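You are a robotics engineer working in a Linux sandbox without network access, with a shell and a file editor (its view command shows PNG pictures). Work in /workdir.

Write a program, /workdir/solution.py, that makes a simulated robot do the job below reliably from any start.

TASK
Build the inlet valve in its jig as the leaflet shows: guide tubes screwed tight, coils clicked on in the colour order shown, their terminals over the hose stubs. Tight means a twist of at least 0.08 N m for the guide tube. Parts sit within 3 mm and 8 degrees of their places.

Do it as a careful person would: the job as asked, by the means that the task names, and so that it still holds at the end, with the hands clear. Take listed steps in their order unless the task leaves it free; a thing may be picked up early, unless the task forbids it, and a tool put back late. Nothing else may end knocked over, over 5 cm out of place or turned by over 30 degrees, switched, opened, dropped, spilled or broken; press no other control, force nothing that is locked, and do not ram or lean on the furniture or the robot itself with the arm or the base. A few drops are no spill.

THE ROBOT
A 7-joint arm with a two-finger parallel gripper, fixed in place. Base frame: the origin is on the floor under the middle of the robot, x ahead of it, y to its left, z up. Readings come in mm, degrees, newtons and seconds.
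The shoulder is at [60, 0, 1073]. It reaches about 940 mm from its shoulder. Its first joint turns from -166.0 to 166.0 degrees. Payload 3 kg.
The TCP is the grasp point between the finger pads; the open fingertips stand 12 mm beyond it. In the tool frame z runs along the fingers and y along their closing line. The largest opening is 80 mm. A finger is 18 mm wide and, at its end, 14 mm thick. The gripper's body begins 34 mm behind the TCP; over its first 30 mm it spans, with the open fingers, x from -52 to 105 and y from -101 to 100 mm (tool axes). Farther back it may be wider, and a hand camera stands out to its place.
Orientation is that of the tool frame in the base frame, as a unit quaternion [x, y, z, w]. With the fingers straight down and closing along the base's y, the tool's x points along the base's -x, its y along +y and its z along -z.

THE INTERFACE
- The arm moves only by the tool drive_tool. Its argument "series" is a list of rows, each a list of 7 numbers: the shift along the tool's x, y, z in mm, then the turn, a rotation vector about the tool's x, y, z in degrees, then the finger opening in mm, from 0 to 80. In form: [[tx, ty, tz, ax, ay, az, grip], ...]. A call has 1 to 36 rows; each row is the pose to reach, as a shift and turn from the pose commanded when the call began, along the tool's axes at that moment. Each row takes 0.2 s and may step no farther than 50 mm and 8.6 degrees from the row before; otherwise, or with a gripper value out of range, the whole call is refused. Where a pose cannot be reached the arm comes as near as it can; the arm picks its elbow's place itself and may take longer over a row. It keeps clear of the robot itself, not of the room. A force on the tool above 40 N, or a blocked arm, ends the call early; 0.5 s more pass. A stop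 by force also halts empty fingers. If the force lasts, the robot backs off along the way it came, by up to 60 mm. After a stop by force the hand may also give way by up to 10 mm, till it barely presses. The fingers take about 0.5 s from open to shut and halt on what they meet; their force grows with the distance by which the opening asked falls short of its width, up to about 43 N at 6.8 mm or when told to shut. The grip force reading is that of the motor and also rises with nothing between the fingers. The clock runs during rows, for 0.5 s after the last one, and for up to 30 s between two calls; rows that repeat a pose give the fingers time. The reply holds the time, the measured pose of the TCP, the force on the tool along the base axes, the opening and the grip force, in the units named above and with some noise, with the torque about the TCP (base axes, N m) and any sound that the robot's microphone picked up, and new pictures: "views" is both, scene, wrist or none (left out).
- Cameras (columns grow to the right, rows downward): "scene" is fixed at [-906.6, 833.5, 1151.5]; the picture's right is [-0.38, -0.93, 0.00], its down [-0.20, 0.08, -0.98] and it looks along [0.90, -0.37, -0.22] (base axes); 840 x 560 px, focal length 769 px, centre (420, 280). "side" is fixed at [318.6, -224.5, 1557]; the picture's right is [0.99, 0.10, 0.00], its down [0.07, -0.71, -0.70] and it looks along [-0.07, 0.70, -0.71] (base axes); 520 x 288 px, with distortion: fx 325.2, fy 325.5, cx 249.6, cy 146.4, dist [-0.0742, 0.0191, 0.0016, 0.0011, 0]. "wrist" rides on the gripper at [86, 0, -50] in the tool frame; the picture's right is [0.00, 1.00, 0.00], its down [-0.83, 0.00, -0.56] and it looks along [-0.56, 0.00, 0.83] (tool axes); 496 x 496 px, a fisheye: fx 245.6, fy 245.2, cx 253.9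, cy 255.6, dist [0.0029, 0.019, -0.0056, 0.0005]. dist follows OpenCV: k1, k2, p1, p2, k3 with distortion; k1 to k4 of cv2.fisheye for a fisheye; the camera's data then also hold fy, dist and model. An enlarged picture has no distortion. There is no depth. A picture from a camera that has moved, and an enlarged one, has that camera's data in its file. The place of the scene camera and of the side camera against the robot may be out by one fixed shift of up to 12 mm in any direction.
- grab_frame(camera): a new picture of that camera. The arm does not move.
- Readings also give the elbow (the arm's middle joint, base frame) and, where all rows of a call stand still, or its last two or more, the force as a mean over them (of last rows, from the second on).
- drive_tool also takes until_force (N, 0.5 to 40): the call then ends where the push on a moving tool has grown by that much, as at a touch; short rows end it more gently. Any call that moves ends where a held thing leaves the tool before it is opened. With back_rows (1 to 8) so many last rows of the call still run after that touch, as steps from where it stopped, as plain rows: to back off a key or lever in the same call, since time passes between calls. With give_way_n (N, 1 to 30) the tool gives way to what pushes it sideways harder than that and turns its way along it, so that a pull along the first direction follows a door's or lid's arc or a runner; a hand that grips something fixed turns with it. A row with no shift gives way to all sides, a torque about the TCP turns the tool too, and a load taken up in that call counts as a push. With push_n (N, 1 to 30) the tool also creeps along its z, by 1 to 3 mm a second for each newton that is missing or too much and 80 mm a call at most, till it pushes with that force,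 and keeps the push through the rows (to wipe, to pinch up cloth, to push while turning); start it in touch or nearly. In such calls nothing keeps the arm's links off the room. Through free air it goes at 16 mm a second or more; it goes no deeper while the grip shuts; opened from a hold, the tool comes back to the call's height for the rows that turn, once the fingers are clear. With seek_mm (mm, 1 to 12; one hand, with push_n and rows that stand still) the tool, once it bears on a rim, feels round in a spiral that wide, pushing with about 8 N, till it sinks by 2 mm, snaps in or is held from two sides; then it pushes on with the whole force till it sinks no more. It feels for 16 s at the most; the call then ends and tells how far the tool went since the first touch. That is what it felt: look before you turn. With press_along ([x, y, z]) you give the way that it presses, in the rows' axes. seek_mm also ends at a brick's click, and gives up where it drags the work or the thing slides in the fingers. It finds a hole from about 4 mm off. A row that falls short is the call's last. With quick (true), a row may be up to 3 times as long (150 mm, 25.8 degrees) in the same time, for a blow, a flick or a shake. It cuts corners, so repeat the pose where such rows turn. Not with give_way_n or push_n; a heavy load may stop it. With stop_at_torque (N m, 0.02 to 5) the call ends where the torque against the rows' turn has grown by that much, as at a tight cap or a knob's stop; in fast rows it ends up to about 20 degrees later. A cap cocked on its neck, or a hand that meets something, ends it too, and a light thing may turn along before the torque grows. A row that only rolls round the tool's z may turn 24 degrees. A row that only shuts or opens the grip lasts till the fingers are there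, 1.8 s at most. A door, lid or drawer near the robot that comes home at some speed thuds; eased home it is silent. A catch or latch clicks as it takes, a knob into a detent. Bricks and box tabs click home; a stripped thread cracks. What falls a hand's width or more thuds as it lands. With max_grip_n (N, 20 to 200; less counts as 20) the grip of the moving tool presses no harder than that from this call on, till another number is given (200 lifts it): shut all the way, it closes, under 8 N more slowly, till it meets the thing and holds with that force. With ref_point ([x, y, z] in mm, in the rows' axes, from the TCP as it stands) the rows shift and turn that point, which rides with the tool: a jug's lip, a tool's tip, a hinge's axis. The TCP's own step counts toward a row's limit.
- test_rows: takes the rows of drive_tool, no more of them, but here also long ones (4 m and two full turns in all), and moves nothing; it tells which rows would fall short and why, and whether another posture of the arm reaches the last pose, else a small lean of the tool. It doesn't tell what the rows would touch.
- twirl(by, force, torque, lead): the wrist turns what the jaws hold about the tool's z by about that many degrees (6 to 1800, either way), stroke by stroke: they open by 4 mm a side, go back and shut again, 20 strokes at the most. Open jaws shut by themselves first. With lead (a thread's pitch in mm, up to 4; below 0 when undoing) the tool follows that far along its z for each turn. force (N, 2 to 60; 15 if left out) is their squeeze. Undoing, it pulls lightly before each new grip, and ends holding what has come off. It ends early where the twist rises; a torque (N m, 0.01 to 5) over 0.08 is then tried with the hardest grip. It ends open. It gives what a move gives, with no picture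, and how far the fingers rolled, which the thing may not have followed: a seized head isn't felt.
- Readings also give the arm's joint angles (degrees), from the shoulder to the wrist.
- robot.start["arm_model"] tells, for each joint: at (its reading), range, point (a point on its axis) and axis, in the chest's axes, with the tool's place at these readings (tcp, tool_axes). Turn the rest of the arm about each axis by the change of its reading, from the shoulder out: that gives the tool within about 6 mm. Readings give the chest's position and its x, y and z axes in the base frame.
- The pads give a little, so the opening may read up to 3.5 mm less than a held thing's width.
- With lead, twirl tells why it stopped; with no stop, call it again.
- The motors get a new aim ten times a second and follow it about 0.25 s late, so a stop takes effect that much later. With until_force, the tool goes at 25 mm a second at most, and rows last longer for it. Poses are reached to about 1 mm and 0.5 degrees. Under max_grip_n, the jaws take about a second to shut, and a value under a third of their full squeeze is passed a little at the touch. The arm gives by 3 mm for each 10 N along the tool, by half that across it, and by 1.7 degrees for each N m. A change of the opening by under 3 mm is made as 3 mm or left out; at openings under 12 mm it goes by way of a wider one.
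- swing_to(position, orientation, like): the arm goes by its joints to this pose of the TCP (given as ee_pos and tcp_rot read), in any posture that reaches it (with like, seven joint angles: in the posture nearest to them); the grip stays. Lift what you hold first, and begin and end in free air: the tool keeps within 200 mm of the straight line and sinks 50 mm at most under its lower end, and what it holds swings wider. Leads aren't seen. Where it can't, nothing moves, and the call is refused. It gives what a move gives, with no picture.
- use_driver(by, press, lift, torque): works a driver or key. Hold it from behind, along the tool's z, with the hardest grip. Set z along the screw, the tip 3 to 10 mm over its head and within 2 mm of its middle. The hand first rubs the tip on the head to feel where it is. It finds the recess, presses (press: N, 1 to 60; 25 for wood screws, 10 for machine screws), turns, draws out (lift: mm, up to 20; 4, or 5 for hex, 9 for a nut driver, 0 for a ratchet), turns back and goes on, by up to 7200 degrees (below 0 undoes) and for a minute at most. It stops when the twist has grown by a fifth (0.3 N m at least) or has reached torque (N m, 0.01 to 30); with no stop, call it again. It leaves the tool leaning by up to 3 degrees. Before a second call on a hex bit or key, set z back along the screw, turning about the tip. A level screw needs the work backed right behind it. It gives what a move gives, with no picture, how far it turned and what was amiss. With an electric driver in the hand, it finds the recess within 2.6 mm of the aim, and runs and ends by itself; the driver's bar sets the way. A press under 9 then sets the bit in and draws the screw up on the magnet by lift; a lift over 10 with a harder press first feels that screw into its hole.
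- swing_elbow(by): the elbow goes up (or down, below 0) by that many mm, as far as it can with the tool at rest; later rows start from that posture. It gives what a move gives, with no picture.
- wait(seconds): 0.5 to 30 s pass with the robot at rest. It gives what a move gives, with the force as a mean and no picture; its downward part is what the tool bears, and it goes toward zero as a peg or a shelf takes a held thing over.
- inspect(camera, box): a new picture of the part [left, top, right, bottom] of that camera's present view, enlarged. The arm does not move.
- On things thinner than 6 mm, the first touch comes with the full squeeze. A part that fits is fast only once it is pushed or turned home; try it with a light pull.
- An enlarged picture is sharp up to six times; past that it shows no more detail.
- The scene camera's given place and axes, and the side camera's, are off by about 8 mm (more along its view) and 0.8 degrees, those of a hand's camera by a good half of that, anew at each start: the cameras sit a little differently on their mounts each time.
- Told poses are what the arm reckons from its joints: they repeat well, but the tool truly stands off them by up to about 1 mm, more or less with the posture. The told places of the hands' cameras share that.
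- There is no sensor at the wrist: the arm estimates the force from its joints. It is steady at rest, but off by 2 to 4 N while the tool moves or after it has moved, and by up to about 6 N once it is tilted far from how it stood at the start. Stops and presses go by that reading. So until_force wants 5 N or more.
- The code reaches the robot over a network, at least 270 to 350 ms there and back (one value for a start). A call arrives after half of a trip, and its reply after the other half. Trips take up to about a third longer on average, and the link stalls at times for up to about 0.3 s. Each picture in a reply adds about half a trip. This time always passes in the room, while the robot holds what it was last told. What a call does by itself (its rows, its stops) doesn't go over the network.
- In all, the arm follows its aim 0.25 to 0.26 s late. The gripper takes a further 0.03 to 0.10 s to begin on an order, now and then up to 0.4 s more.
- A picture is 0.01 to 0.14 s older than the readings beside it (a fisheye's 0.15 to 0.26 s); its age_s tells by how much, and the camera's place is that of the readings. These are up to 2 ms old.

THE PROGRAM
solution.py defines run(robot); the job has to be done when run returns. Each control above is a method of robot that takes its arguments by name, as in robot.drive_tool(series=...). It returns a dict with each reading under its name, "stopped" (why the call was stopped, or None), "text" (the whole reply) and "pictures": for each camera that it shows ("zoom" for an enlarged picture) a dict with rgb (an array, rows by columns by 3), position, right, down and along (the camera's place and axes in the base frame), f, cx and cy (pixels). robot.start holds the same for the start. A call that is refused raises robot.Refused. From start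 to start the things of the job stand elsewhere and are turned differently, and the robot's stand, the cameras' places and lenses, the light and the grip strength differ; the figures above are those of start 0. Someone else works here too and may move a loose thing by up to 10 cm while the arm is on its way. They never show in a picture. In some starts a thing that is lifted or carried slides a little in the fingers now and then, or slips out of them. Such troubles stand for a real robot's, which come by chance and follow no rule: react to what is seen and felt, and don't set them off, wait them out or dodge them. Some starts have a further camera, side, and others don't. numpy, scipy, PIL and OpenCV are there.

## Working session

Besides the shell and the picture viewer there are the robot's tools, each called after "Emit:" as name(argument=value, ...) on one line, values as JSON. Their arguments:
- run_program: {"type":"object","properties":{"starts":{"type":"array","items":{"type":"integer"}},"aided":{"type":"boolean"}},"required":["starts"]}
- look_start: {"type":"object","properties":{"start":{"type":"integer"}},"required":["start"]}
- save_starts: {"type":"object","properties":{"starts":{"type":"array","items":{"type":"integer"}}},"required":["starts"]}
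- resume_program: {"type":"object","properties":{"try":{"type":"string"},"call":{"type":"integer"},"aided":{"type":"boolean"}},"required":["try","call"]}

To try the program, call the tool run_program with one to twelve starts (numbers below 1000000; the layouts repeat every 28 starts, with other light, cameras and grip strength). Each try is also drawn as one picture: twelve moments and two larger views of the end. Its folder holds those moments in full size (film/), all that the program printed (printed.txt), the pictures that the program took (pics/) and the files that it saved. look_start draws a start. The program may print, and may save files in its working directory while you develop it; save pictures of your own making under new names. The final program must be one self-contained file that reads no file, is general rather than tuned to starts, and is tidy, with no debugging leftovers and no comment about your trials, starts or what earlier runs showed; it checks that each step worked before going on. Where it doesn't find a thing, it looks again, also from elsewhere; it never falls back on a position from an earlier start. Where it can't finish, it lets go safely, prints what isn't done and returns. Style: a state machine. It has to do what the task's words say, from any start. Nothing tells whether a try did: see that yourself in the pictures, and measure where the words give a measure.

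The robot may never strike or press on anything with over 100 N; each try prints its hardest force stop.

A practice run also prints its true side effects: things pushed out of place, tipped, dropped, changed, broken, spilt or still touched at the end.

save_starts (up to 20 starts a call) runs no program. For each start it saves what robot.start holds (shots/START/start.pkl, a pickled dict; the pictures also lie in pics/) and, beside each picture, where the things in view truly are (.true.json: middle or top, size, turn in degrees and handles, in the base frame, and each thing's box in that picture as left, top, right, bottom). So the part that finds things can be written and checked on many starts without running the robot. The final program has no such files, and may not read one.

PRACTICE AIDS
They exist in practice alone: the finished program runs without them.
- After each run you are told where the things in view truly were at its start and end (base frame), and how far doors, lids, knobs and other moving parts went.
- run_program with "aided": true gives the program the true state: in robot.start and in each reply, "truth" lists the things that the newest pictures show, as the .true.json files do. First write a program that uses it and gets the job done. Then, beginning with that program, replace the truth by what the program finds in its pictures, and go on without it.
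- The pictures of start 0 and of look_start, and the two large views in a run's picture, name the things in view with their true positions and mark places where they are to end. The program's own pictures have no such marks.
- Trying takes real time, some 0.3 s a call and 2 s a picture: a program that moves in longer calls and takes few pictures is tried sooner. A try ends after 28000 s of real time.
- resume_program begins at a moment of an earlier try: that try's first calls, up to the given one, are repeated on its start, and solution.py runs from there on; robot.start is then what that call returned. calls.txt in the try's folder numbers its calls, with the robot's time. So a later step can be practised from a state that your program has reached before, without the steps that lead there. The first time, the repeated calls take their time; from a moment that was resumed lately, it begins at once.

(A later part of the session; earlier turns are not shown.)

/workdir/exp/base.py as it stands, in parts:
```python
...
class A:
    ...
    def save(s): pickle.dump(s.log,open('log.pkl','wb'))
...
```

```bash
mkdir -p /workdir/src; cd /workdir/src; cat > a_geometry.py <<'E'
"""Builds the inlet valve in its jig.

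Lengths are in mm and angles in degrees. A pose is a 4x4 matrix. The program finds the board and the valve body,
calibrates the hand camera on the body, reads the coil order off the leaflet and then takes the parts in the leaflet's
order. Each part is located by fitting its model to picture edges, stood up if it lies, carried, put in and checked.
"""
from dataclasses import dataclass, field

import cv2
import numpy as np
from scipy import ndimage
from scipy.spatial.transform import Rotation

# ---------------------------------------------------------------------------------------------------------------------
# Poses
# ---------------------------------------------------------------------------------------------------------------------

X, Y, Z = np.eye(3)
DOWN = np.diag([-1.0, 1.0, -1.0])


def unit(v):
    v = np.asarray(v, float)
    return v / np.maximum(np.linalg.norm(v, axis=-1, keepdims=True), 1e-12)


def turn(rotvec):
    return Rotation.from_rotvec(np.array(rotvec, float), degrees=True).as_matrix()


def rotvec(matrix):
    return Rotation.from_matrix(matrix).as_rotvec(degrees=True)


def pose(rotation=np.eye(3), position=(0, 0, 0)):
    result = np.eye(4)
    result[:3, :3], result[:3, 3] = rotation, position
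    return result


def shift(x=0.0, y=0.0, z=0.0):
    return pose(position=(x, y, z))


def spin(degrees):
    return pose(turn(Z * degrees))


def inverse(frame):
    return pose(frame[:3, :3].T, -frame[:3, :3].T @ frame[:3, 3])


def carry(frame, points):
    return np.asarray(points, float) @ frame[:3, :3].T + frame[:3, 3]


def moved(frame, by):
    return pose(frame[:3, :3], frame[:3, 3] + by)


def angle(a, b):
    return float(np.degrees(np.arccos(np.clip(unit(a) @ unit(b), -1, 1))))


def heading(v):
    return float(np.degrees(np.arctan2(v[1], v[0])))


def wrap(degrees, period=360):
    return (degrees + period / 2) % period - period / 2


def aligning(a, b):
    """The smallest rotation that takes direction a to direction b."""
    axis = np.cross(a, b)
    if np.linalg.norm(axis) < 1e-9:
        axis = np.cross(a, X if abs(a[0]) < 0.9 else Y)
    return turn(unit(axis) * angle(a, b))


def gap(a, b):
    """Distance and angle between two poses."""
    return np.linalg.norm(a[:3, 3] - b[:3, 3]), np.linalg.norm(rotvec(a[:3, :3].T @ b[:3, :3]))


def sphere_points(count):
    k = np.arange(count) + 0.5
    z, around = 1 - 2 * k / count, np.pi * (1 + 5 ** 0.5) * k
    return np.c_[np.sqrt(1 - z * z) * np.cos(around), np.sqrt(1 - z * z) * np.sin(around), z]


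def grid(*axes):
    return np.stack(np.meshgrid(*axes, indexing="ij"), -1).reshape(-1, len(axes)).astype(float)


E
cat > b_shapes.py <<'E'
# ---------------------------------------------------------------------------------------------------------------------
# Shapes
# ---------------------------------------------------------------------------------------------------------------------

FACETS = 40
VIEW_DIRECTIONS = sphere_points(700)
TEMPLATE_POINTS = 72


def circle(radius, z, facets=FACETS):
    around = (np.arange(facets) + 0.5) * 2 * np.pi / facets
    return np.c_[radius * np.cos(around), radius * np.sin(around), np.full(facets, z)]


def rounded_square(half, corner, z):
    ring = circle(corner, z)
    ring[:, :2] += np.sign(ring[:, :2]) * (half - corner)
    return ring


def lathe(*profile, facets=FACETS):
    """A solid of revolution as a stack of rings; the (radius, height) profile runs up the outside."""
    return np.array([circle(max(radius, 1e-3), z, facets) for radius, z in profile])


def block(xs, ys, zs):
    corners = np.array([[xs[1], ys[1]], [xs[0], ys[1]], [xs[0], ys[0]], [xs[1], ys[0]]], float)
    middle = corners.mean(0) + 1e-3 * (corners - corners.mean(0))
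    return np.array([np.c_[ring, np.full(4, z)] for ring, z in
                     ((middle, zs[0]), (corners, zs[0]), (corners, zs[1]), (middle, zs[1]))])


class Shape:
    """A union of solids that can tell which of its edges show from a viewpoint."""

    def __init__(self, *solids, step=1.2):
        quads, edges = [], []
        for rings in solids:
            beside = np.roll(rings, -1, 1)
            quad = np.stack([rings[:-1], beside[:-1], beside[1:], rings[1:]], 2)
            normal = unit(np.cross(quad[:, :, 2] - quad[:, :, 0], quad[:, :, 3] - quad[:, :, 1]))
            quads.append(np.concatenate([quad, normal[:, :, None]], 2).reshape(-1, 5, 3))
            edges.append(np.stack([rings[1:-1], beside[1:-1], normal[:-1], normal[1:]], 2).reshape(-1, 4, 3))
            edges.append(np.stack([rings[:-1], rings[1:], normal, np.roll(normal, 1, 1)], 2).reshape(-1, 4, 3))
        quads, edges = np.concatenate(quads), np.concatenate(edges)
        self.quads, self.normals = quads[:, :4], quads[:, 4]
        self.corners = np.unique(self.quads.reshape(-1, 3).round(2), axis=0)
        self.middle = (self.corners.min(0) + self.corners.max(0)) / 2
        self.radius = np.linalg.norm(self.corners - self.middle, axis=1).max()
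        length = np.linalg.norm(edges[:, 1] - edges[:, 0], axis=1)
        bend = np.einsum("ij,ij->i", edges[:, 2], edges[:, 3])
        count = np.where((length > 0.2) & (bend < 0.9999), np.ceil(length / step), 0).astype(int)
        owner = np.repeat(np.arange(len(edges)), count)
        along = (np.arange(len(owner)) - np.repeat(np.cumsum(count) - count, count) + 0.5) / count[owner]
        start, end, self.left, self.right = edges[owner].transpose(1, 0, 2)
        self.points, self.tangents = start + along[:, None] * (end - start), unit(end - start)
        self.lengths, self.sharp = length[owner] / count[owner], bend[owner] < 0.87
        self.templates = {}

    def hides(self, eye, points, margin=0.4):
        """Which points lie behind this shape as seen from the eye."""
        height = np.einsum("ij,ij->i", eye - self.quads[:, 0], self.normals)
        front = height > 0
        corners, rays = (self.quads[front] - eye).astype(np.float32), (points - eye).astype(np.float32)
        behind = rays @ self.normals[front].T.astype(np.float32) < -(height[front] + margin / 4).astype(np.float32)
        for k in range(4):
            behind &= rays @ np.cross(corners[:, k], corners[:, (k + 1) % 4] - corners[:, k]).T <= 0
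        which, face = np.nonzero(behind)
        closing = -np.einsum("ij,ij->i", unit(rays[which]), self.normals[front][face])
        ahead = np.linalg.norm(rays[which], axis=1) - height[front][face] / closing
        hidden = np.zeros(len(points), bool)
        hidden[which[ahead > margin]] = True
        return hidden

    def outline(self, eye):
        """Points, tangents and weights of the edges that show; outer edges weigh more than creases."""
        left, right = (np.einsum("ij,ij->i", eye - self.points, side) > 0 for side in (self.left, self.right))
        index = np.nonzero((left != right) | (self.sharp & left & right))[0]
        index = index[~self.hides(eye, self.points[index], 1.0)]
        weights = self.lengths[index] * np.where(left[index] != right[index], 1.0, 0.5)
        return self.points[index], self.tangents[index], weights

    def template(self, direction):
        """An evenly thinned outline from one of the fixed view directions."""
        if direction not in self.templates:
            points, tangents, weights = self.outline(self.middle + 250 * VIEW_DIRECTIONS[direction])
            total = np.cumsum(weights)
            index = np.searchsorted(total, (np.arange(TEMPLATE_POINTS) + 0.5) * total[-1] / TEMPLATE_POINTS)
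            self.templates[direction] = np.stack([points[index], tangents[index]])
        return self.templates[direction]


E
cat > c_vision.py <<'E'
# ---------------------------------------------------------------------------------------------------------------------
# Pictures and model fitting
# ---------------------------------------------------------------------------------------------------------------------


def sample(image, pixels):
    """Bilinear lookup; pixel coordinates have their origin at the picture's corner."""
    pixels = (pixels - 0.5).astype(np.float32)
    return cv2.remap(image, pixels[..., 0], pixels[..., 1], cv2.INTER_LINEAR, borderMode=cv2.BORDER_REPLICATE)


class View:
    """One picture with its camera."""

    def __init__(self, picture, correction=np.eye(4)):
        self.rgb = np.asarray(picture["rgb"], np.uint8)
        self.told = pose(np.array([picture["right"], picture["down"], picture["along"]]).T, picture["position"])
        self.frame = self.told @ correction
        self.focal = np.array([picture["f"], picture.get("fy", picture["f"])], float)
        self.centre = np.array([picture["cx"], picture["cy"]], float)
        self.model, self.dist = picture.get("model"), picture.get("dist")
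        self.size = np.array(self.rgb.shape[1::-1])
        self.blockers = []
        self._tones = None

    @property
    def eye(self):
        return self.frame[:3, 3]

    @property
    def tones(self):
        """The picture with its dark end stretched, so that edges count alike in light and shade."""
        if self._tones is None:
            smooth = cv2.GaussianBlur(self.rgb.astype(np.float32), (0, 0), 1.0)
            self._tones = np.log(smooth + 10.0)
        return self._tones

    def project(self, points):
        return self.lens((np.asarray(points, float) - self.eye) @ self.frame[:3, :3])

    def lens(self, local):
        depth = np.maximum(local[..., 2:], 1e-3)
        if self.model == "fisheye":
            radius = np.maximum(np.linalg.norm(local[..., :2], axis=-1, keepdims=True), 1e-9)
            off_axis = np.minimum(np.arctan2(radius, local[..., 2:]), 1.5)
            flat = local[..., :2] / radius * off_axis * np.polyval([*self.dist[::-1], 1], off_axis ** 2)
        else:
            flat = local[..., :2] / depth
            if self.model:
                square = np.minimum((flat ** 2).sum(-1, keepdims=True), 2.0)
                flat = flat * (1 + self.dist[0] * square + self.dist[1] * square ** 2)
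        return flat * self.focal + self.centre

    def rays(self, pixels):
        flat = (np.asarray(pixels, float) - self.centre) / self.focal
        return np.concatenate([flat, np.ones(flat.shape[:-1] + (1,))], -1) @ self.frame[:3, :3].T

    def inside(self, pixels, margin=0):
        return ((pixels > margin) & (pixels < self.size - margin)).all(-1)

    def scale(self, point):
        """Pixels per mm at a point."""
        return self.focal[0] / max((point - self.eye) @ self.frame[:3, 2], 1.0)

    def blocked(self, points):
        hidden = np.zeros(len(points), bool)
        for shape, frame in self.blockers:
            back = inverse(frame)
            hidden |= shape.hides(carry(back, self.eye), carry(back, points))
        return hidden


def visible_edges(shape, frame, view):
    points, tangents, weights = shape.outline(carry(inverse(frame), view.eye))
    world = carry(frame, points)
    keep = view.inside(view.project(world), 4)
    keep[keep] = ~view.blocked(world[keep])
    return points[keep], tangents[keep], weights[keep]


@dataclass
class Matches:
    """Model edge points of one view, paired with the picture edges nearest to them."""
    world: np.ndarray
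    pull: np.ndarray
    miss: np.ndarray
    trust: np.ndarray
    weights: np.ndarray


EDGE_CONTRAST = 0.012


def match_edges(edges, frame, view, reach):
    """Searches up to reach mm across each model edge; miss is in mm, pull is its gradient by the point's place."""
    points, tangents, weights = edges
    world = carry(frame, points)
    scale = view.scale(frame[:3, 3])
    pixels = view.project(world)
    along = unit(view.project(world + 0.1 * tangents @ frame[:3, :3].T) - pixels)
    across = along[:, ::-1] * [-1, 1]
    count = int(np.ceil(reach * scale)) + 2
    steps = np.arange(-count, count + 1)
    line = pixels[:, None] + steps[None, :, None] * across[:, None]
    before, on, after = (sample(view.tones, line + k * 2.0 * along[:, None]) for k in (-1, 0, 1))
    slope = np.linalg.norm(np.gradient(before + on + after, axis=1), axis=2) / 3 / 3 ** 0.5
    sideways = np.linalg.norm(after - before, axis=2) / 4 / 3 ** 0.5
    peak = (slope[:, 1:-1] >= slope[:, :-2]) & (slope[:, 1:-1] > slope[:, 2:])
    clean = np.maximum(slope - 1.5 * sideways, 0)[:, 1:-1] * peak
    strength = clean ** 2 / (clean ** 2 + EDGE_CONTRAST ** 2)
    best = (strength * clean ** 0.25 * np.exp(-1.5 * (steps[1:-1] / count) ** 2)).argmax(1)
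    row = np.arange(len(best))
    low, top, high = (slope[row, best + k] for k in range(3))
    offset = steps[best + 1] + np.clip((low - high) / (2 * np.minimum(low - 2 * top + high, -1e-9)), -1, 1)
    local = (world - view.eye) @ view.frame[:3, :3]
    pull = np.c_[across, -(across * local[:, :2]).sum(1) / local[:, 2]] * view.focal[0] / local[:, 2:] / scale
    return Matches(world, pull @ view.frame[:3, :3].T, offset / scale, strength[row, best], weights)


def robust_weights(matches, reach):
    return matches.weights * matches.trust / (1 + (matches.miss / (0.3 * reach)) ** 2) ** 2


def pose_jacobian(matches, pivot):
    return np.c_[matches.pull, np.radians(np.cross(matches.world - pivot, matches.pull))]


def nudged(frame, step, pivot):
    rotation = turn(step[3:])
    return pose(rotation @ frame[:3, :3], rotation @ (frame[:3, 3] - pivot) + pivot + step[:3])


FREE = np.eye(6)
LEVEL = FREE[:, [0, 1, 2, 5]]
SLIDING = FREE[:, [0, 1, 5]]


def fit(shape, frame, views, reaches=(2.5, 1.5, 0.8, 0.5), freedom=FREE):
    """Moves a pose, within the given freedom, till the shape's edges lie on those of the pictures."""
    for reach in reaches:
        edges = [(visible_edges(shape, frame, view), view) for view in views]
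        for _ in range(3):
            pivot = carry(frame, shape.middle)
            normal, push = 0.05 * np.diag([1, 1, 1, 0.1, 0.1, 0.1]), np.zeros(6)
            for shown, view in edges:
                if len(shown[0]):
                    span = max(reach, 2.5 / view.scale(pivot))
                    matches = match_edges(shown, frame, view, span)
                    jacobian, weights = pose_jacobian(matches, pivot), robust_weights(matches, span)
                    normal += jacobian.T @ (jacobian * weights[:, None])
                    push += jacobian.T @ (weights * matches.miss)
            step = freedom @ np.linalg.solve(freedom.T @ normal @ freedom, freedom.T @ push)
            frame = nudged(frame, step, pivot)
    return frame


def support(shape, frame, views, slack=0.3):
    """The share of the shape's edges that the pictures confirm."""
    found = total = 0.0
    for view in views:
        edges = visible_edges(shape, frame, view)
        if len(edges[0]):
            near = max(slack, 1.0 / view.scale(frame[:3, 3]))
            matches = match_edges(edges, frame, view, near)
            found += (matches.weights * matches.trust * np.exp(-0.5 * (matches.miss / near) ** 2)).sum()
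            total += matches.weights.sum()
    return found / max(total, shape.radius * 2)


def calibrate(shape, frame, views, correction, reaches):
    """Finds the hand camera's mounting error and the pose of a level shape seen from several sides."""
    for reach in reaches:
        edges = [visible_edges(shape, frame, view) for view in views]
        for _ in range(3):
            pivot = carry(frame, shape.middle)
            normal, push = 0.02 * np.eye(10), np.zeros(10)
            for shown, view in zip(edges, views):
                matches = match_edges(shown, frame, view, reach)
                own = np.kron(np.eye(2), view.frame[:3, :3])
                jacobian = np.c_[pose_jacobian(matches, pivot) @ LEVEL, -pose_jacobian(matches, view.eye) @ own]
                weights = robust_weights(matches, reach)
                normal += jacobian.T @ (jacobian * weights[:, None])
                push += jacobian.T @ (weights * matches.miss)
            step = np.linalg.solve(normal, push)
            frame = nudged(frame, LEVEL @ step[:4], pivot)
            correction = correction @ pose(turn(step[7:]), step[4:7])
            for view in views:
                view.frame = view.told @ correction
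    return frame, correction


E
cat > d_kin.py <<'E'
# ---------------------------------------------------------------------------------------------------------------------
# The arm's kinematics
# ---------------------------------------------------------------------------------------------------------------------


class Kinematics:
    """Forward and inverse kinematics for batches of postures, from the model that the robot tells."""

    def __init__(self, start):
        model = start["arm_model"]
        chest = pose(np.array(start["chest axes"], float).T, start["chest position"])
        self.zero = np.array(model["at"], float)
        self.low, self.high = np.array(model["range"], float).T
        self.points = carry(chest, model["point"])
        self.axes = unit(np.array(model["axis"], float) @ chest[:3, :3].T)
        self.tool = chest @ pose(Rotation.from_matrix(np.array(model["tool_axes"], float).T).as_matrix(), model["tcp"])
        self.shoulder = self.points[0]
        self.crosses = np.cross(np.eye(3)[None], self.axes[:, None])

    def forward(self, postures):
        """Joint points, joint axes and tool poses."""
        turns = np.radians(np.atleast_2d(postures) - self.zero)
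        count = len(turns)
        rotation, offset = np.tile(np.eye(3), (count, 1, 1)), np.zeros((count, 3))
        points, axes = np.empty((count, 7, 3)), np.empty((count, 7, 3))
        for j, cross in enumerate(self.crosses):
            points[:, j], axes[:, j] = rotation @ self.points[j] + offset, rotation @ self.axes[j]
            sine, cosine = np.sin(turns[:, j, None, None]), np.cos(turns[:, j, None, None])
            rotation = rotation @ (np.eye(3) + sine * cross + (1 - cosine) * (cross @ cross))
            offset = points[:, j] - rotation @ self.points[j]
        tools = np.tile(np.eye(4), (count, 1, 1))
        tools[:, :3, :3], tools[:, :3, 3] = rotation @ self.tool[:3, :3], rotation @ self.tool[:3, 3] + offset
        return points, axes, tools

    def strain(self, postures):
        """A cost that prefers an upright elbow and joints far from their ends, and its gradient."""
        ease = np.array([0, 0, 1 / 50, 0, 1 / 110, 0, 0])
        below, above = (np.maximum(25 - room, 0) / 12 for room in (postures - self.low, self.high - postures))
        cost = ((ease * postures) ** 2 + below ** 2 + above ** 2).sum(-1)
        return cost, 2 * (ease ** 2 * postures + (above - below) / 12)

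    def converge(self, targets, postures, rounds=30, relax=True):
        """Damped least squares from the given postures; tells which of them arrived."""
        postures = np.array(postures, float)
        for k in range(rounds + 1):
            points, axes, tools = self.forward(postures)
            twist = Rotation.from_matrix(targets[:, :3, :3] @ tools[:, :3, :3].transpose(0, 2, 1)).as_rotvec()
            error = np.c_[(targets[:, :3, 3] - tools[:, :3, 3]) / 300, twist]
            size = np.linalg.norm(error, axis=1)
            if k == rounds:
                return postures, size < 0.002
            jacobian = np.concatenate([np.cross(axes, tools[:, None, :3, 3] - points) / 300, axes], 2)
            damping = (1e-4 + 0.05 * size)[:, None, None] * np.eye(6)
            pseudo = jacobian @ np.linalg.inv(jacobian.transpose(0, 2, 1) @ jacobian + damping)
            drift = np.clip(-0.6 * np.degrees(self.strain(postures)[1]) * 5, -6, 6) * (relax and k < rounds - 7)
            error -= (np.radians(drift)[:, None] @ jacobian)[:, 0]
            step = np.degrees(pseudo @ error[..., None])[..., 0] + drift
            step /= np.maximum(np.abs(step).max(1, keepdims=True) / 25, 1)
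            postures = np.clip(postures + step, self.low + 3, self.high - 3)

    def solutions(self, targets):
        """Several postures for each tool pose, with a cost that is infinite where the pose isn't reached."""
        targets = np.asarray(targets)
        out = targets[:, :3, 3] - 200 * targets[:, :3, 2] - self.shoulder
        seeds = []
        for swivel, wrist in ((0, 0), (-25, 75), (25, -75)):
            seed = np.tile([0.0, 20, swivel, 115, wrist, 60, 0], (len(targets), 1))
            seed[:, 0] = np.degrees(np.arctan2(out[:, 1], out[:, 0])) - swivel
            tools = self.forward(seed)[2]
            relative = tools[:, :3, :3].transpose(0, 2, 1) @ targets[:, :3, :3]
            roll = np.degrees(np.arctan2(relative[:, 1, 0] - relative[:, 0, 1], relative[:, 0, 0] + relative[:, 1, 1]))
            middle = (self.low[6] + self.high[6]) / 2
            seed[:, 6] = np.clip(middle + wrap(roll - middle), self.low[6] + 5, self.high[6] - 5)
            seeds.append(seed)
        postures, arrived = self.converge(np.tile(targets, (len(seeds), 1, 1)), np.concatenate(seeds))
        cost = np.where(arrived, self.strain(postures)[0], np.inf)
        return postures.reshape(len(seeds), -1, 7).transpose(1, 0, 2), cost.reshape(len(seeds), -1).T


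E
cd ..; cat > tools/dev.py <<'E'
import sys,glob,pickle,json,time
def load(upto='z'):
    g={'__name__':'sol'}
    import types; m=types.ModuleType('sol'); sys.modules['sol']=m; g=m.__dict__
    for f in sorted(glob.glob('/workdir/src/*.py')):
        if f.split('/')[-1][0]<=upto: exec(compile(open(f).read(),f,'exec'),g)
    return g
import numpy as np
np.set_printoptions(precision=2,suppress=True,linewidth=170)
def truth(i):
    th={}
    for f in glob.glob(f'/workdir/shots/{i%28}/pics/*.true.json'):
        for t in json.load(open(f))['things']: th[(t['name'],tuple(t['centre']))]=t
    return list(th.values())
def start(i): return pickle.load(open(f'/workdir/shots/{i}/start.pkl','rb'))
def montage(ims,cols,size,out='/workdir/tmp/a.png',labels=None):
    from PIL import Image, ImageDraw
    h=int(size*max(im.shape[0]/im.shape[1] for im in ims))
    rows=(len(ims)+cols-1)//cols; M=Image.new('RGB',(cols*size,rows*h))
    for j,a in enumerate(ims):
        im=Image.fromarray(a); s=size/im.size[0]; im=im.resize((size,int(im.size[1]*s)),Image.LANCZOS)
        if labels: ImageDraw.Draw(im).text((3,3),str(labels[j]),fill='yellow')
        M.paste(im,((j%cols)*size,(j//cols)*h))
    M.save(out)
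def overlay(view,items,up=2,gam=0.7):
    import cv2; g=sys.modules['sol']
    im=cv2.resize((255*(view.rgb/255.)**gam).astype(np.uint8),None,fx=up,fy=up,interpolation=cv2.INTER_CUBIC)
    for k,(shape,frame) in enumerate(items):
        p,t,w=g.visible_edges(shape,frame,view)
        for u in view.project(g.carry(frame,p)): cv2.circle(im,tuple(int(v) for v in np.round((u*up-0.5)*16)),int(16*max(1,up*.7)),[(255,0,255),(0,255,255),(255,255,0)][k%3],-1,cv2.LINE_AA,4)
    return im
E
cat > tmp/t1.py <<'E'
import sys; sys.path.insert(0,'tools'); from dev import *; globals().update(load())
K=Kinematics(start(2))
import re
for l in open('runs/005_start2/printed.txt').read().split('\n')[1:40:5]:
    m=re.match(r'go .* -> \[(.*?)\].* q \[(.*?)\]',l); p=np.array(m[1].split(),float); q=np.array(m[2].split(','),float)
    print(K.forward(q)[2][0,:3,3]-p)
T=np.array([pose(turn(Z*y)@turn(Y*t)@DOWN,[500,250,780]) for t in (0,45,75) for y in range(0,360,45)])
t=time.time(); q,c=K.solutions(T); print(time.time()-t)
for a,b in zip(q,c): print(a[b.argmin()].round(),b)
T=np.tile(T,(20,1,1)); t=time.time(); q,c=K.solutions(T); print(time.time()-t)
E
python3 tmp/t1.py
```

```text
[0.27 0.21 0.27]
[-0.19 -0.23 -0.11]
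[-0.05 -0.21 -0.34]
[ 0.21 -0.08  0.07]
[-0.03  0.23  0.22]
[ 0.39 -0.06  0.13]
[ 0.57  0.02 -0.29]
[-0.19 -0.17 -0.21]
0.019531965255737305
[ 30.  26.   0. 135.   0.  20.  30.] [0.  0.1 0.1]
[ 30.  26.   0. 135.   0.  20. -15.] [0.  0.1 0.1]
[ 30.  26.   0. 135.   0.  20. -60.] [0.  0.1 0.1]
[  30.   26.    0.  135.    0.   20. -105.] [0.  0.1 0.1]
[  30.   26.    0.  135.    0.   20. -150.] [0.  0.1 0.1]
[  16.   27.   11.  134.  -15.   20. -185.] [0.07  inf 0.1 ]
[ 60.  29. -26. 133.  33.  23.  96.] [0.8 0.4 inf]
[ 30.  26.   0. 135.   0.  20.  75.] [0.   0.1  0.07]
[ 21.  44.   2. 100.  15.  79.  15.] [0.02 0.04 0.06]
[34. 45. -1. 96. -8. 83. -8.] [0.01 0.03 0.03]
[ 46.  38.  -6. 111. -32.  66. -27.] [0.1  0.2  0.12]
[ 51.  30. -12. 129. -70.  42. -32.] [0.46 1.29 0.46]
[  26.   26.    6.  136. -132.   32.  -22.] [ inf  inf 1.45]
[ 43.  26. -13. 135. 151.  29.  20.] [ inf 3.05 5.9 ]
[ 22.  28.  -1. 132.  91.  41.  29.] [0.7  0.68  inf]
[ 11.  35.   8. 118.  42.  59.  31.] [0.17 0.18 0.36]
[ 18.  67.   3.  67.  20. 118.  18.] [0.04 0.04 0.05]
[ 36.  71.  -2.  58. -11. 125. -10.] [0.01 0.02 0.02]
[ 52.  56.  -6.  91. -38.  98. -25.] [0.14 0.19 0.15]
[ 63.  42. -12. 122. -75.  70. -19.] [0.52 1.36 0.53]
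[  43.   33.   -0.  142. -136.   71.   -4.] [1.55  inf 1.53]
[ 21.  32.   1. 145. 156.  72.   1.] [ inf 4.12  inf]
[  9.  38.   1. 129.  96.  73.  13.] [0.76 0.76  inf]
[  3.  51.   8. 102.  48.  88.  26.] [0.22 0.23 0.32]
0.20663928985595703
```

```bash
cd /workdir/src; cat > e_models.py <<'E'
# ---------------------------------------------------------------------------------------------------------------------
# The things of the job. The board's frame has its origin in the middle of its top, x away from the inlet and y away
# from the hose stubs; the valve body shares it. A part's frame has its origin under its middle and z up when fitted.
# ---------------------------------------------------------------------------------------------------------------------

BOARD_HALF = np.array([350.0, 130.0])
BOARD_THICKNESS = 14.0
BOARD = Shape(block((-350, 350), (-130, 130), (-BOARD_THICKNESS, 0)), step=6)

INLET_X, SEAT_XS = -78.0, (-26.0, 26.0, 78.0)
SEAT_RIM, SEAT_FLOOR, INLET_RIM = 33.0, 21.0, 48.0


def valve_body():
    seat = lathe((0, 2), (16, 2), (16, SEAT_RIM), (13.5, SEAT_RIM), (12.5, SEAT_RIM - 1), (12.5, SEAT_FLOOR),
                 (2, SEAT_FLOOR), (2, SEAT_FLOOR - 0.1), (0, SEAT_FLOOR - 0.1))
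    inlet = lathe((0, 2), (15, 2), (15, 28), (13, 28), (13, INLET_RIM), (10.5, INLET_RIM), (10.5, 33), (0, 33))
    return Shape(carry(shift(INLET_X), inlet), *(carry(shift(x), seat) for x in SEAT_XS))


BODY = valve_body()

E
cat > f_scene.py <<'E'
# ---------------------------------------------------------------------------------------------------------------------
# Finding the board
# ---------------------------------------------------------------------------------------------------------------------


def woodness(rgb):
    """From -1 for the table's colour to 1 for the board's, whatever the light."""
    red, green, blue = np.moveaxis(np.asarray(rgb, np.float32), -1, 0)
    return np.clip(((red - blue) / (red + green + blue + 20) - 0.03) / 0.04, -1, 1)


def search_board(views, shoulder):
    """The pose at which a wood-coloured rectangle with a dark border best explains the pictures, and its score."""
    cell, cells = 10.0, 200
    spots = (grid(np.arange(cells), np.arange(cells)).reshape(cells, cells, 2) - cells / 2) * cell
    kernels = []
    for yaw in range(0, 180, 5):
        beyond = (np.abs(spots @ turn(Z * yaw)[:2, :2]) - BOARD_HALF).max(-1)
        inner, border = beyond < 0, (beyond > 0) & (beyond < 45)
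        kernels.append(np.fft.rfft2(np.fft.ifftshift(inner / inner.sum() - border / border.sum())))
    best = (-np.inf, None)
    woods = [cv2.GaussianBlur(woodness(view.rgb), (0, 0), 1.5) * (view.rgb.max(2) > 3) for view in views]
    for z in shoulder[2] - np.arange(160, 500, 20):
        points = np.dstack([spots + shoulder[:2], np.full((cells, cells), z)])
        evidence = 0
        for view, wood in zip(views, woods):
            pixels = view.project(points)
            evidence = evidence + sample(wood, pixels) * view.inside(pixels)
        spectrum = np.fft.rfft2(evidence / len(views))
        for k, kernel in enumerate(kernels):
            score = np.fft.irfft2(spectrum * kernel)
            at = np.unravel_index(score.argmax(), score.shape)
            if score[at] > best[0]:
                best = (score[at], pose(turn(Z * 5 * k), points[at]))
    score, board = best
    if board[:3, 1] @ (board[:3, 3] - shoulder) < 0:
        board = board @ spin(180)
    return board, score


E
cd ..; cat > tmp/t2.py <<'E'
import sys; sys.path.insert(0,'tools'); from dev import *; globals().update(load())
for i in range(28):
    s=start(i); K=Kinematics(s); tr=[t for t in truth(i) if t['name'] in('inlet valve body',)]
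    out=[]
    for cams in (('wrist','scene','side'),('wrist','scene')):
        t=time.time(); b,sc=search_board([View(s['pictures'][c]) for c in cams],K.shoulder)
        out.append((b[:3,3].round(),round(heading(b[:3,0])),round(sc,2)))
    print(i,*out,[(t['centre'],t['yaw']) for t in tr],round(time.time()-t,2))
E
python3 tmp/t2.py | sed 's/np.float64//g; s/array//g'
```

```text
0 (([250., 460., 753.]), -45, (1.38)) (([240., 470., 753.]), -45, (1.35)) [([241.0, 453.0, 778.0], -45.0)] 0.3
1 (([240., 450., 773.]), -45, (1.52)) (([230., 460., 773.]), -45, (1.53)) [([241.0, 453.0, 778.0], -45.0)] 0.29
2 (([500., 240., 753.]), -90, (1.43)) (([500., 240., 753.]), -90, (1.5)) [([491.0, 250.0, 778.0], -90.0)] 0.29
3 (([500., 300., 753.]), -90, (1.38)) (([490., 290., 753.]), -90, (1.47)) [([491.0, 300.0, 778.0], -90.0)] 0.3
4 (([320., 600., 753.]), -45, (1.41)) (([320., 570., 773.]), -45, (1.43)) [([312.0, 595.0, 778.0], -45.0)] 0.29
5 (([560., 200., 753.]), -90, (1.13)) (([570., 190., 753.]), -90, (1.17)) [] 0.3
6 (([590., 300., 753.]), -90, (1.35)) (([560., 330., 773.]), -90, (1.34)) [] 0.29
7 (([280., 550., 773.]), -45, (1.53)) (([280., 550., 773.]), -45, (1.57)) [([276.0, 560.0, 778.0], -45.0)] 0.3
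8 (([440., 160., 753.]), -90, (1.53)) (([440., 160., 753.]), -90, (1.56)) [([441.0, 150.0, 778.0], -90.0)] 0.28
9 (([300., 520., 793.]), -45, (1.34)) (([290., 530., 793.]), -45, (1.42)) [([312.0, 524.0, 778.0], -45.0)] 0.29
10 (([ 620., -150.,  773.]), -135, (1.41)) (([ 640., -130.,  773.]), -135, (1.4)) [([630.0, -135.0, 778.0], -135.0)] 0.28
11 (([490., 350., 753.]), -90, (1.34)) (([500., 370., 733.]), -90, (1.24)) [([491.0, 350.0, 778.0], -90.0)] 0.29
12 (([450., 200., 753.]), -90, (1.47)) (([450., 210., 753.]), -90, (1.45)) [([441.0, 200.0, 778.0], -90.0)] 0.29
13 (([310., 540., 753.]), -45, (1.18)) (([310., 530., 753.]), -45, (1.05)) [([312.0, 524.0, 778.0], -45.0)] 0.28
14 (([640., 210., 753.]), -90, (1.45)) (([640., 210., 753.]), -90, (1.46)) [([641.0, 200.0, 778.0], -90.0)] 0.29
15 (([520., 250., 733.]), -90, (1.31)) (([490., 270., 753.]), -90, (1.44)) [([491.0, 250.0, 778.0], -90.0)] 0.28
16 (([490., 210., 753.]), -90, (1.27)) (([490., 210., 753.]), -90, (1.14)) [([491.0, 200.0, 778.0], -90.0)] 0.3
17 (([590., 300., 753.]), -90, (1.13)) (([550., 360., 773.]), -90, (1.07)) [] 0.28
18 (([480., 300., 773.]), -90, (1.43)) (([480., 310., 773.]), -90, (1.43)) [([491.0, 300.0, 778.0], -90.0)] 0.31
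19 (([ 600., -160.,  773.]), -135, (1.49)) (([ 610., -150.,  773.]), -135, (1.53)) [([595.0, -170.0, 778.0], -135.0)] 0.3
20 (([310., 530., 753.]), -45, (1.46)) (([300., 540., 753.]), -45, (1.4)) [([312.0, 524.0, 778.0], -45.0)] 0.32
21 (([600., 140., 753.]), -90, (1.2)) (([600., 140., 753.]), -90, (1.12)) [] 0.31
22 (([500., 250., 753.]), -90, (1.21)) (([500., 220., 773.]), -90, (1.32)) [([491.0, 250.0, 778.0], -90.0)] 0.31
23 (([430., 360., 753.]), -90, (1.31)) (([400., 380., 773.]), -90, (1.34)) [([441.0, 350.0, 778.0], -90.0)] 0.31
24 (([450., 290., 753.]), -90, (1.42)) (([430., 310., 773.]), -90, (1.44)) [([441.0, 300.0, 778.0], -90.0)] 0.32
25 (([120., 620., 773.]), -45, (1.22)) (([150., 620., 753.]), -45, (1.08)) [] 0.32
26 (([280., 500., 733.]), -45, (1.22)) (([290., 490., 733.]), -45, (1.1)) [] 0.32
27 (([490., 350., 753.]), -90, (1.43)) (([490., 350., 753.]), -90, (1.4)) [([491.0, 350.0, 778.0], -90.0)] 0.31
```

```bash
cd /workdir/src; cat > g_room.py <<'E'
# ---------------------------------------------------------------------------------------------------------------------
# Clearances
# ---------------------------------------------------------------------------------------------------------------------


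@dataclass
class Solid:
    """A box, or a cylinder along its z, for clearance checks."""
    frame: np.ndarray
    half: tuple
    round: bool = False

    def placed(self, frame):
        return Solid(frame @ self.frame, self.half, self.round)

    def distance(self, points):
        local = (points - self.frame[:3, 3]) @ self.frame[:3, :3]
        if self.round:
            beyond = np.stack([np.hypot(local[..., 0], local[..., 1]) - self.half[0],
                               np.abs(local[..., 2]) - self.half[2]], -1)
        else:
            beyond = np.abs(local) - self.half
        return np.linalg.norm(np.maximum(beyond, 0), axis=-1) + np.minimum(beyond.max(-1), 0)


def box(xs, ys, zs):
    ends = np.array([xs, ys, zs], float)
    return Solid(shift(*ends.mean(1)), tuple(np.abs(np.diff(ends)[:, 0]) / 2))


def drum(radius, low, high, x=0.0):
    return Solid(shift(x, 0, (low + high) / 2), (radius, radius, (high - low) / 2), True)


def skin(xs, ys, zs, step):
    """Points on the faces of a box."""
    points = grid(*(np.linspace(a, b, int(np.ceil(abs(b - a) / step)) + 1) for a, b in (xs, ys, zs)))
    return points[((points == points.min(0)) | (points == points.max(0))).any(1)]


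def with_radius(points, radius=0.0):
    return np.c_[points, np.full(len(points), radius)]


FINGER_TIP, PAD_TOP, PAD_HALF = 12.0, -5.0, 9.0
PAD_POINTS = skin((-PAD_HALF, PAD_HALF), (0, 14), (PAD_TOP, FINGER_TIP), 4.7)
SHANK_POINTS = np.concatenate([skin((-10, 10), (low, high), (z, z), 5) for z, low, high in
                               ((-9, 6, 17), (-14, 8, 21), (-20, 11, 25), (-27, 11, 25))])
CAMERA_POINTS = carry(pose(turn(Y * -34.2), (92, 0, -69)), skin((-13.5, 13.5), (-13.5, 13.5), (-13, 13), 9))
HAND_POINTS = np.concatenate([
    with_radius(skin((-19, 19), (-101, 101), (-34, -34), 10)),
    with_radius(grid([0], np.linspace(-82, 82, 11), [-53]), 20),
    with_radius(grid([0], np.linspace(-72, 72, 7), [-80, -110]), 31),
    with_radius(skin((-52, -30), (-25, 25), (-50, -90), 12)),
    with_radius(CAMERA_POINTS),
    with_radius(np.array([[45.0, 0, -92], [65, 0, -83]]), 9),
    with_radius(grid([0], [0], [-115, -140, -165]), 47),
])


def finger_points(opening):
    one = np.concatenate([PAD_POINTS, SHANK_POINTS]) + Y * opening / 2
    return with_radius(np.concatenate([one, one * [1, -1, 1]]))


def hand_points(opening):
    return np.concatenate([finger_points(opening), HAND_POINTS])


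def clearance(solids, points, radii):
    """The least distance from each set of spheres to the solids."""
    least = np.full(len(points), 60.0)
    middles = points.mean(1)
    extents = (np.linalg.norm(points - middles[:, None], axis=2) + radii).max(1)
    for solid in solids:
        near = solid.distance(middles) - extents < least
        if near.any():
            least[near] = np.minimum(least[near], (solid.distance(points[near]) - radii).min(1))
    return least


def tool_clearance(solids, tools, spheres):
    tools = np.asarray(tools).reshape(-1, 4, 4)
    return clearance(solids, spheres[:, :3] @ tools[:, :3, :3].transpose(0, 2, 1) + tools[:, None, :3, 3],
                     spheres[:, 3])


def arm_clearance(kinematics, solids, postures):
    """How far the wrist and the forearm stay from the solids, and the wrist and the hand from the robot's column."""
    points, axes, tools = kinematics.forward(postures)
    elbow, wrist, last = points[:, 3], points[:, 5], tools[:, :3, 3] - 207 * tools[:, :3, 2]
    spheres = [(last, 56), (last - 35 * tools[:, :3, 2], 52), (wrist, 60), (elbow, 85)]
    spheres += [(wrist + side * 65 * axes[:, 5] - back * axes[:, 4], 56) for side in (-1, 1) for back in (0, 80)]
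    spheres += [(wrist + share * (elbow - wrist), 72) for share in (0.4, 0.7)]
    centres, radii = np.stack([centre for centre, _ in spheres], 1), np.array([radius for _, radius in spheres])
    column = [drum(95, -360, 90).placed(shift(*kinematics.shoulder))]
    return np.min([clearance(solids, centres, radii), clearance(column, centres[:, :3], radii[:3]),
                   tool_clearance(column, tools, HAND_POINTS[::6])], axis=0)


E
cd ..; cat > exp/h1.py <<'E'
import pickle,time
np.set_printoptions(precision=2,suppress=True,linewidth=170)
class H:
    def __init__(s,robot):
        s.r=robot; s.K=Kinematics(robot.start); s.take(robot.start); s.log=[]; s.grip=80
        s.wide=View(robot.start['pictures']['wrist']); s.mount=pose(np.array([[0,1,0],[-0.8272,0,-0.5619],[-0.5619,0,0.8272]]).T,[86,0,-50.8])
    def take(s,rep):
        s.rep=rep
        if 'ee_pos' in rep:
            s.T=pose(Rotation.from_quat(rep['tcp_rot']).as_matrix(),rep['ee_pos']); s.q=np.array(rep['joint angles'])
        return rep
    def swing(s,T,q=None):
        if q is None:
            qs,c=s.K.solutions([T]); c=c[0]+np.abs(qs[0]-s.q).max(1)/200
            if not np.isfinite(c.min()): print('no ik',T[:3,3]); return False
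            q=qs[0][c.argmin()]
        t=s.rep.get('t',0); q0=s.q
        try: rep=s.take(s.r.swing_to(position=T[:3,3].tolist(),orientation=Rotation.from_matrix(T[:3,:3]).as_quat().tolist(),like=q.tolist()))
        except s.r.Refused as e: print('refused',e); return False
        print('swing',T[:3,3],'gap',np.array(gap(T,s.T)),'dq',np.abs(q-q0).max().round(),'qerr',np.abs(s.q-q).max().round(1),'dt',round(rep['t']-t,1),rep['stopped'])
        return True
    def line(s,T,grip=None,step=45,astep=8,hold=1,**kw):
        if grip is not None: s.grip=grip
        D=inverse(s.T)@T; d=D[:3,3]; w=rotvec(D[:3,:3])
        n=max(1,int(np.ceil(max(np.linalg.norm(d)/step,np.linalg.norm(w)/astep))))
        rows=[[*(d*k/n),*(w*k/n),s.grip] for k in range(1,n+1)]; rows+=[rows[-1]]*hold
        rep=s.take(s.r.drive_tool(series=[[float(v) for v in r] for r in rows],**kw))
        print('line',T[:3,3],'->',s.T[:3,3],'gap',np.array(gap(T,s.T)),rep['stopped'],'F',rep['ft_force'],'open',rep['opening'],rep['grip_force'],'t',rep['t'])
        return rep
    def aim(s,target,dist,yaw,pitch):
        R=turn(Z*yaw)@turn(Y*(34.2-pitch))@DOWN
        return pose(R,np.array(target)-dist*R@s.mount[:3,2]-R@s.mount[:3,3])
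    def zoom(s,P,mm,tag,cam='wrist',**kw):
        if cam=='wrist': v=s.wide; v.frame=s.T@s.mount
        else: v=View(s.r.start['pictures'][cam])
        uv=v.project(np.array(P,float)); h=max(41.4,v.focal[0]*np.arctan(mm/np.linalg.norm(P-v.eye))) ; h=min(h,v.size.min()/2)
        uv=np.clip(uv,h,v.size-h)
        rep=s.r.inspect(camera=cam,box=[float(x) for x in (*(uv-h),*(uv+h))])
        pic=rep['pictures']['zoom']
        s.log.append(dict(tag=tag,pic=pic,T=s.T,q=s.q,keys=list(rep),truth=rep.get('truth'),**kw))
        return View(pic)
    def save(s): pickle.dump(s.log,open('log.pkl','wb'))
E
cat > exp/e3.py <<'E'
def run(robot):
    h=H(robot)
    B=pose(turn(Z*-90),[500,250,754]); by=0
    h.swing(h.aim(carry(B,[0,0,0]),380,by,10)); h.zoom(carry(B,[0,0,0]),600,'board'); print(h.log[-1]['keys'])
    h.zoom(carry(B,[0,0,0]),130,'body0')
    for yaw,pitch,d in ((0,34,230),(0,0,240),(0,58,270),(-70,34,230),(70,34,230),(130,20,260),(180,34,230),(40,10,300)):
        if h.swing(h.aim(carry(B,[0,0,30]),d,by+yaw,pitch)):
            h.zoom(carry(B,[0,0,25]),110,'body')
            for x in (-52,52): h.zoom(carry(B,[x,0,25]),52,'half')
    parts=dict(dia=[383,291,764],plu=[392,336,768],stra=[352,162,753],tube=[471,5,767],coil=[414,398,769])
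    for n,P in parts.items():
        for yaw,pitch,d in ((0,0,190),(0,45,190),(90,55,200),(-60,50,190),(150,45,190)):
            if h.swing(h.aim(P,d,yaw,pitch)): h.zoom(P,32,n)
    sc=View(robot.start['pictures']['scene']); P=np.array([420,150,900.]); az=heading(P-sc.eye)
    for yaw in (az-90,az,az+90,az+180):
        if h.swing(pose(turn(Z*yaw)@DOWN,P)): h.zoom(P+[0,0,60],100,'hand','scene')
    h.save()
E
cat > tools/mk.sh <<'E'
#!/bin/bash
# mk.sh upto-letter extra files...
cd /workdir; up=$1; shift
{ for f in src/*.py; do b=$(basename $f); [[ "${b:0:1}" > "$up" ]] || cat $f; done; cat "$@" </dev/null; } > solution.py
python3 -m py_compile solution.py && wc -l solution.py
E
chmod +x tools/mk.sh; tools/mk.sh g exp/h1.py exp/e3.py
```

```text
678 solution.py
```

Emit:
run_program(starts=[2], aided=true)

```text
start 2: the program ran to its end; ended at 143 s after 81 calls; force stops 0; side effects: none; picture: runs/006_start2/film.png
truly, at the start (base frame, mm): diaphragm middle [383.0, 291.0, 764.0], turned 121.0 degrees; plunger middle [587.0, 528.0, 768.0], turned -57.0 degrees; diaphragm middle [570.0, 354.0, 764.0], turned -148.0 degrees; plunger middle [400.0, 460.0, 768.0], turned 97.0 degrees; diaphragm middle [505.0, 615.0, 750.0], turned 86.0 degrees; plunger middle [392.0, 336.0, 768.0], turned 2.0 degrees; inlet strainer middle [352.0, 162.0, 753.0], turned -42.0 degrees; guide tube middle [471.0, 5.0, 767.0], turned -158.0 degrees; red coil middle [569.0, 227.0, 769.0], turned 21.0 degrees; guide tube middle [498.0, -139.0, 753.0], turned -167.0 degrees; blue coil middle [370.0, -21.0, 769.0], turned -103.0 degrees; guide tube middle [393.0, 105.0, 767.0], turned 5.0 degrees; green coil middle [414.0, 398.0, 769.0], turned 62.0 degrees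; inlet valve body middle [491.0, 250.0, 778.0], turned -90.0 degrees; inlet valve board middle [500.0, 250.0, 751.0], turned -90.0 degrees; inlet valve leaflet middle [768.0, 317.0, 873.0], turned -92.0 degrees
truly, at the end (base frame, mm): diaphragm middle [383.0, 291.0, 764.0], turned 121.0 degrees; plunger middle [587.0, 528.0, 768.0], turned -57.0 degrees; diaphragm middle [570.0, 354.0, 764.0], turned -148.0 degrees; plunger middle [400.0, 460.0, 768.0], turned 97.0 degrees; diaphragm middle [505.0, 615.0, 750.0], turned 86.0 degrees; plunger middle [392.0, 336.0, 768.0], turned 2.0 degrees; inlet strainer middle [352.0, 162.0, 753.0], turned -42.0 degrees; guide tube middle [471.0, 5.0, 767.0], turned -158.0 degrees; red coil middle [569.0, 227.0, 769.0], turned 21.0 degrees; guide tube middle [498.0, -139.0, 753.0], turned -167.0 degrees; blue coil middle [370.0, -21.0, 769.0], turned -103.0 degrees; guide tube middle [393.0, 105.0, 767.0], turned 5.0 degrees; green coil middle [414.0, 398.0, 769.0], turned 62.0 degrees; inlet valve body middle [491.0, 250.0, 778.0], turned -90.0 degrees; inlet valve board middle [500.0, 250.0, 751.0], turned -90.0 degrees; inlet valve leaflet middle [768.0, 317.0, 873.0], turned -92.0 degrees
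and cy of its own', 'truth', 'pictures']
swing [457.25 250.   923.61] gap [0.34 0.14] dq 47.0 qerr 4.3 dt 3.3 None
swing [542.63 250.   933.64] gap [0.31 0.36] dq 48.0 qerr 1.9 dt 4.1 None
swing [370.25 250.   915.35] gap [0.54 0.27] dq 69.0 qerr 4.6 dt 4.6 None
swing [485.38 290.17 923.61] gap [0.63 0.19] dq 58.0 qerr 1.5 dt 4.2 None
swing [485.38 209.83 923.61] gap [0.38 0.25] dq 145.0 qerr 8.2 dt 6.4 None
swing [511.54 236.24 957.99] gap [0.54 0.29] dq 40.0 qerr 3.6 dt 4.0 None
swing [542.75 250.   923.61] gap [0.39 0.03] dq 68.0 qerr 0.2 dt 4.5 None
swing [504.28 253.59 997.86] gap [0.51 0.34] dq 145.0 qerr 0.3 dt 6.4 None
swing [425.62 291.   863.64] gap [0.48 0.01] dq 29.0 qerr 1.5 dt 3.5 None
swing [342.68 291.   864.59] gap [0.52 0.34] dq 52.0 qerr 1.4 dt 2.8 None
swing [383.   225.63 861.8 ] gap [0.56 0.26] dq 182.0 qerr 4.9 dt 6.0 None
no ik [358.53 333.38 860.7 ]
swing [417.92 270.84 864.59] gap [0.62 0.09] dq 44.0 qerr 0.8 dt 2.8 None
swing [434.62 336.   867.64] gap [0.38 0.16] dq 153.0 qerr 0.6 dt 5.2 None
swing [351.68 336.   868.59] gap [0.49 0.12] dq 51.0 qerr 0.7 dt 2.9 None
swing [392.   270.63 865.8 ] gap [0.53 0.1 ] dq 176.0 qerr 10.2 dt 5.9 None
no ik [367.53 378.38 864.7 ]
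swing [426.92 315.84 868.59] gap [0.43 0.24] dq 41.0 qerr 3.5 dt 2.7 None
swing [394.62 162.   852.64] gap [0.27 0.33] dq 136.0 qerr 0.6 dt 4.8 None
no ik [311.68 162.   853.59]
swing [352.    96.63 850.8 ] gap [0.36 0.21] dq 140.0 qerr 4.1 dt 5.0 None
no ik [327.53 204.38 849.7 ]
swing [386.92 141.84 853.59] gap [0.65 0.41] dq 43.0 qerr 5.3 dt 2.6 None
swing [513.62   5.   866.64] gap [0.49 0.27] dq 144.0 qerr 0.8 dt 5.1 None
swing [430.68   5.   867.59] gap [0.64 0.32] dq 66.0 qerr 1.5 dt 3.2 None
swing [471.   -60.37 864.8 ] gap [0.3  0.26] dq 133.0 qerr 0.3 dt 4.8 None
swing [446.53  47.38 863.7 ] gap [0.61 0.09] dq 238.0 qerr 0.3 dt 7.3 None
swing [505.92 -15.16 867.59] gap [0.55 0.18] dq 264.0 qerr 1.3 dt 7.8 None
swing [456.62 398.   868.64] gap [0.7  0.15] dq 187.0 qerr 0.2 dt 6.2 None
swing [373.68 398.   869.59] gap [0.31 0.22] dq 51.0 qerr 0.4 dt 2.9 None
swing [414.   332.63 866.8 ] gap [0.31 0.21] dq 165.0 qerr 3.6 dt 5.5 None
no ik [389.53 440.38 865.7 ]
swing [448.92 377.84 869.59] gap [0.43 0.16] dq 35.0 qerr 2.6 dt 2.6 None
swing [420. 150. 900.] gap [0.51 0.31] dq 167.0 qerr 3.8 dt 5.7 None
swing [420. 150. 900.] gap [0.24 0.26] dq 90.0 qerr 1.3 dt 3.9 None
swing [420. 150. 900.] gap [0.81 0.23] dq 90.0 qerr 4.2 dt 3.7 None
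no ik [420. 150. 900.]
```

```bash
cd /workdir; cat > tmp/t3.py <<'E'
import sys; sys.path.insert(0,'tools'); from dev import *; globals().update(load())
log=pickle.load(open('runs/006_start2/log.pkl','rb'))
for e in log[2:26:3]:
    v=View(e['pic']); m=inverse(e['T'])@v.told; print(m[:3,3],rotvec(m[:3,:3]))
B=pose(turn(Z*-90),[500,250,754])
v=View(log[0]['pic']); b=fit(BOARD,B,[v],(20,10,5,3)); print(b[:3,3],rotvec(b[:3,:3]))
views=[View(e['pic']) for e in log if e['tag']=='body']
for v in views:
    f=fit(BODY,B,[v],(6,4,2,1,.5)); print(f[:3,3],rotvec(f[:3,:3]),support(BODY,f,[v]))
t=time.time(); f,c=calibrate(BODY,B,views,np.eye(4),(6,4,2,1,.5)); print(time.time()-t)
print(f[:3,3],rotvec(f[:3,:3]),c[:3,3],rotvec(c[:3,:3]),[round(support(BODY,f,[v]),2) for v in views])
montage([overlay(views[k],[(BODY,f)]) for k in (0,1,2,4)],2,900)
E
python3 tmp/t3.py
```

```text
[ 85.3   -0.3  -51.03] [-26.72 -26.92  87.11]
[ 85.88  -0.45 -51.31] [-26.74 -26.96  87.24]
[ 84.85  -0.35 -50.61] [-26.63 -26.87  87.  ]
[ 85.08   0.25 -51.29] [-26.92 -26.76  87.  ]
[ 86.28  -0.6  -51.02] [-26.63 -26.84  87.21]
[ 87.22   0.16 -50.42] [-26.72 -26.7   87.34]
[ 87.     0.5  -50.75] [-26.92 -26.73  87.21]
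[ 86.12  -0.85 -51.23] [-26.72 -26.84  87.09]
[503.89 251.47 751.72] [  0.22  -1.37 -90.06]
[507.74 249.69 748.76] [  3.68  -4.03 -90.03] 0.2554549185438914
[502.24 250.33 751.71] [  2.73   0.96 -90.47] 0.3469546407867396
[508.63 249.07 750.11] [ -3.62   2.07 -91.14] 0.3100272152272345
[501.41 248.88 753.42] [  0.01   0.45 -88.38] 0.30447388163945116
[501.98 255.35 745.91] [  1.13   0.41 -90.17] 0.3865380671206091
[497.23 250.28 746.36] [ -0.07   0.14 -89.57] 0.3812252459726569
[495.96 249.84 752.18] [ -3.09   5.68 -90.51] 0.22129579650935816
[502.76 252.12 745.28] [  3.3    1.04 -90.48] 0.3312154442393858
0.6812617778778076
[500.33 248.77 754.83] [ -0.    -0.   -90.66] [-1.53  4.69 -8.4 ] [1.24 0.17 0.54] [np.float64(0.23), np.float64(0.23), np.float64(0.23), np.float64(0.21), np.float64(0.33), np.float64(0.29), np.float64(0.26), np.float64(0.35)]
```

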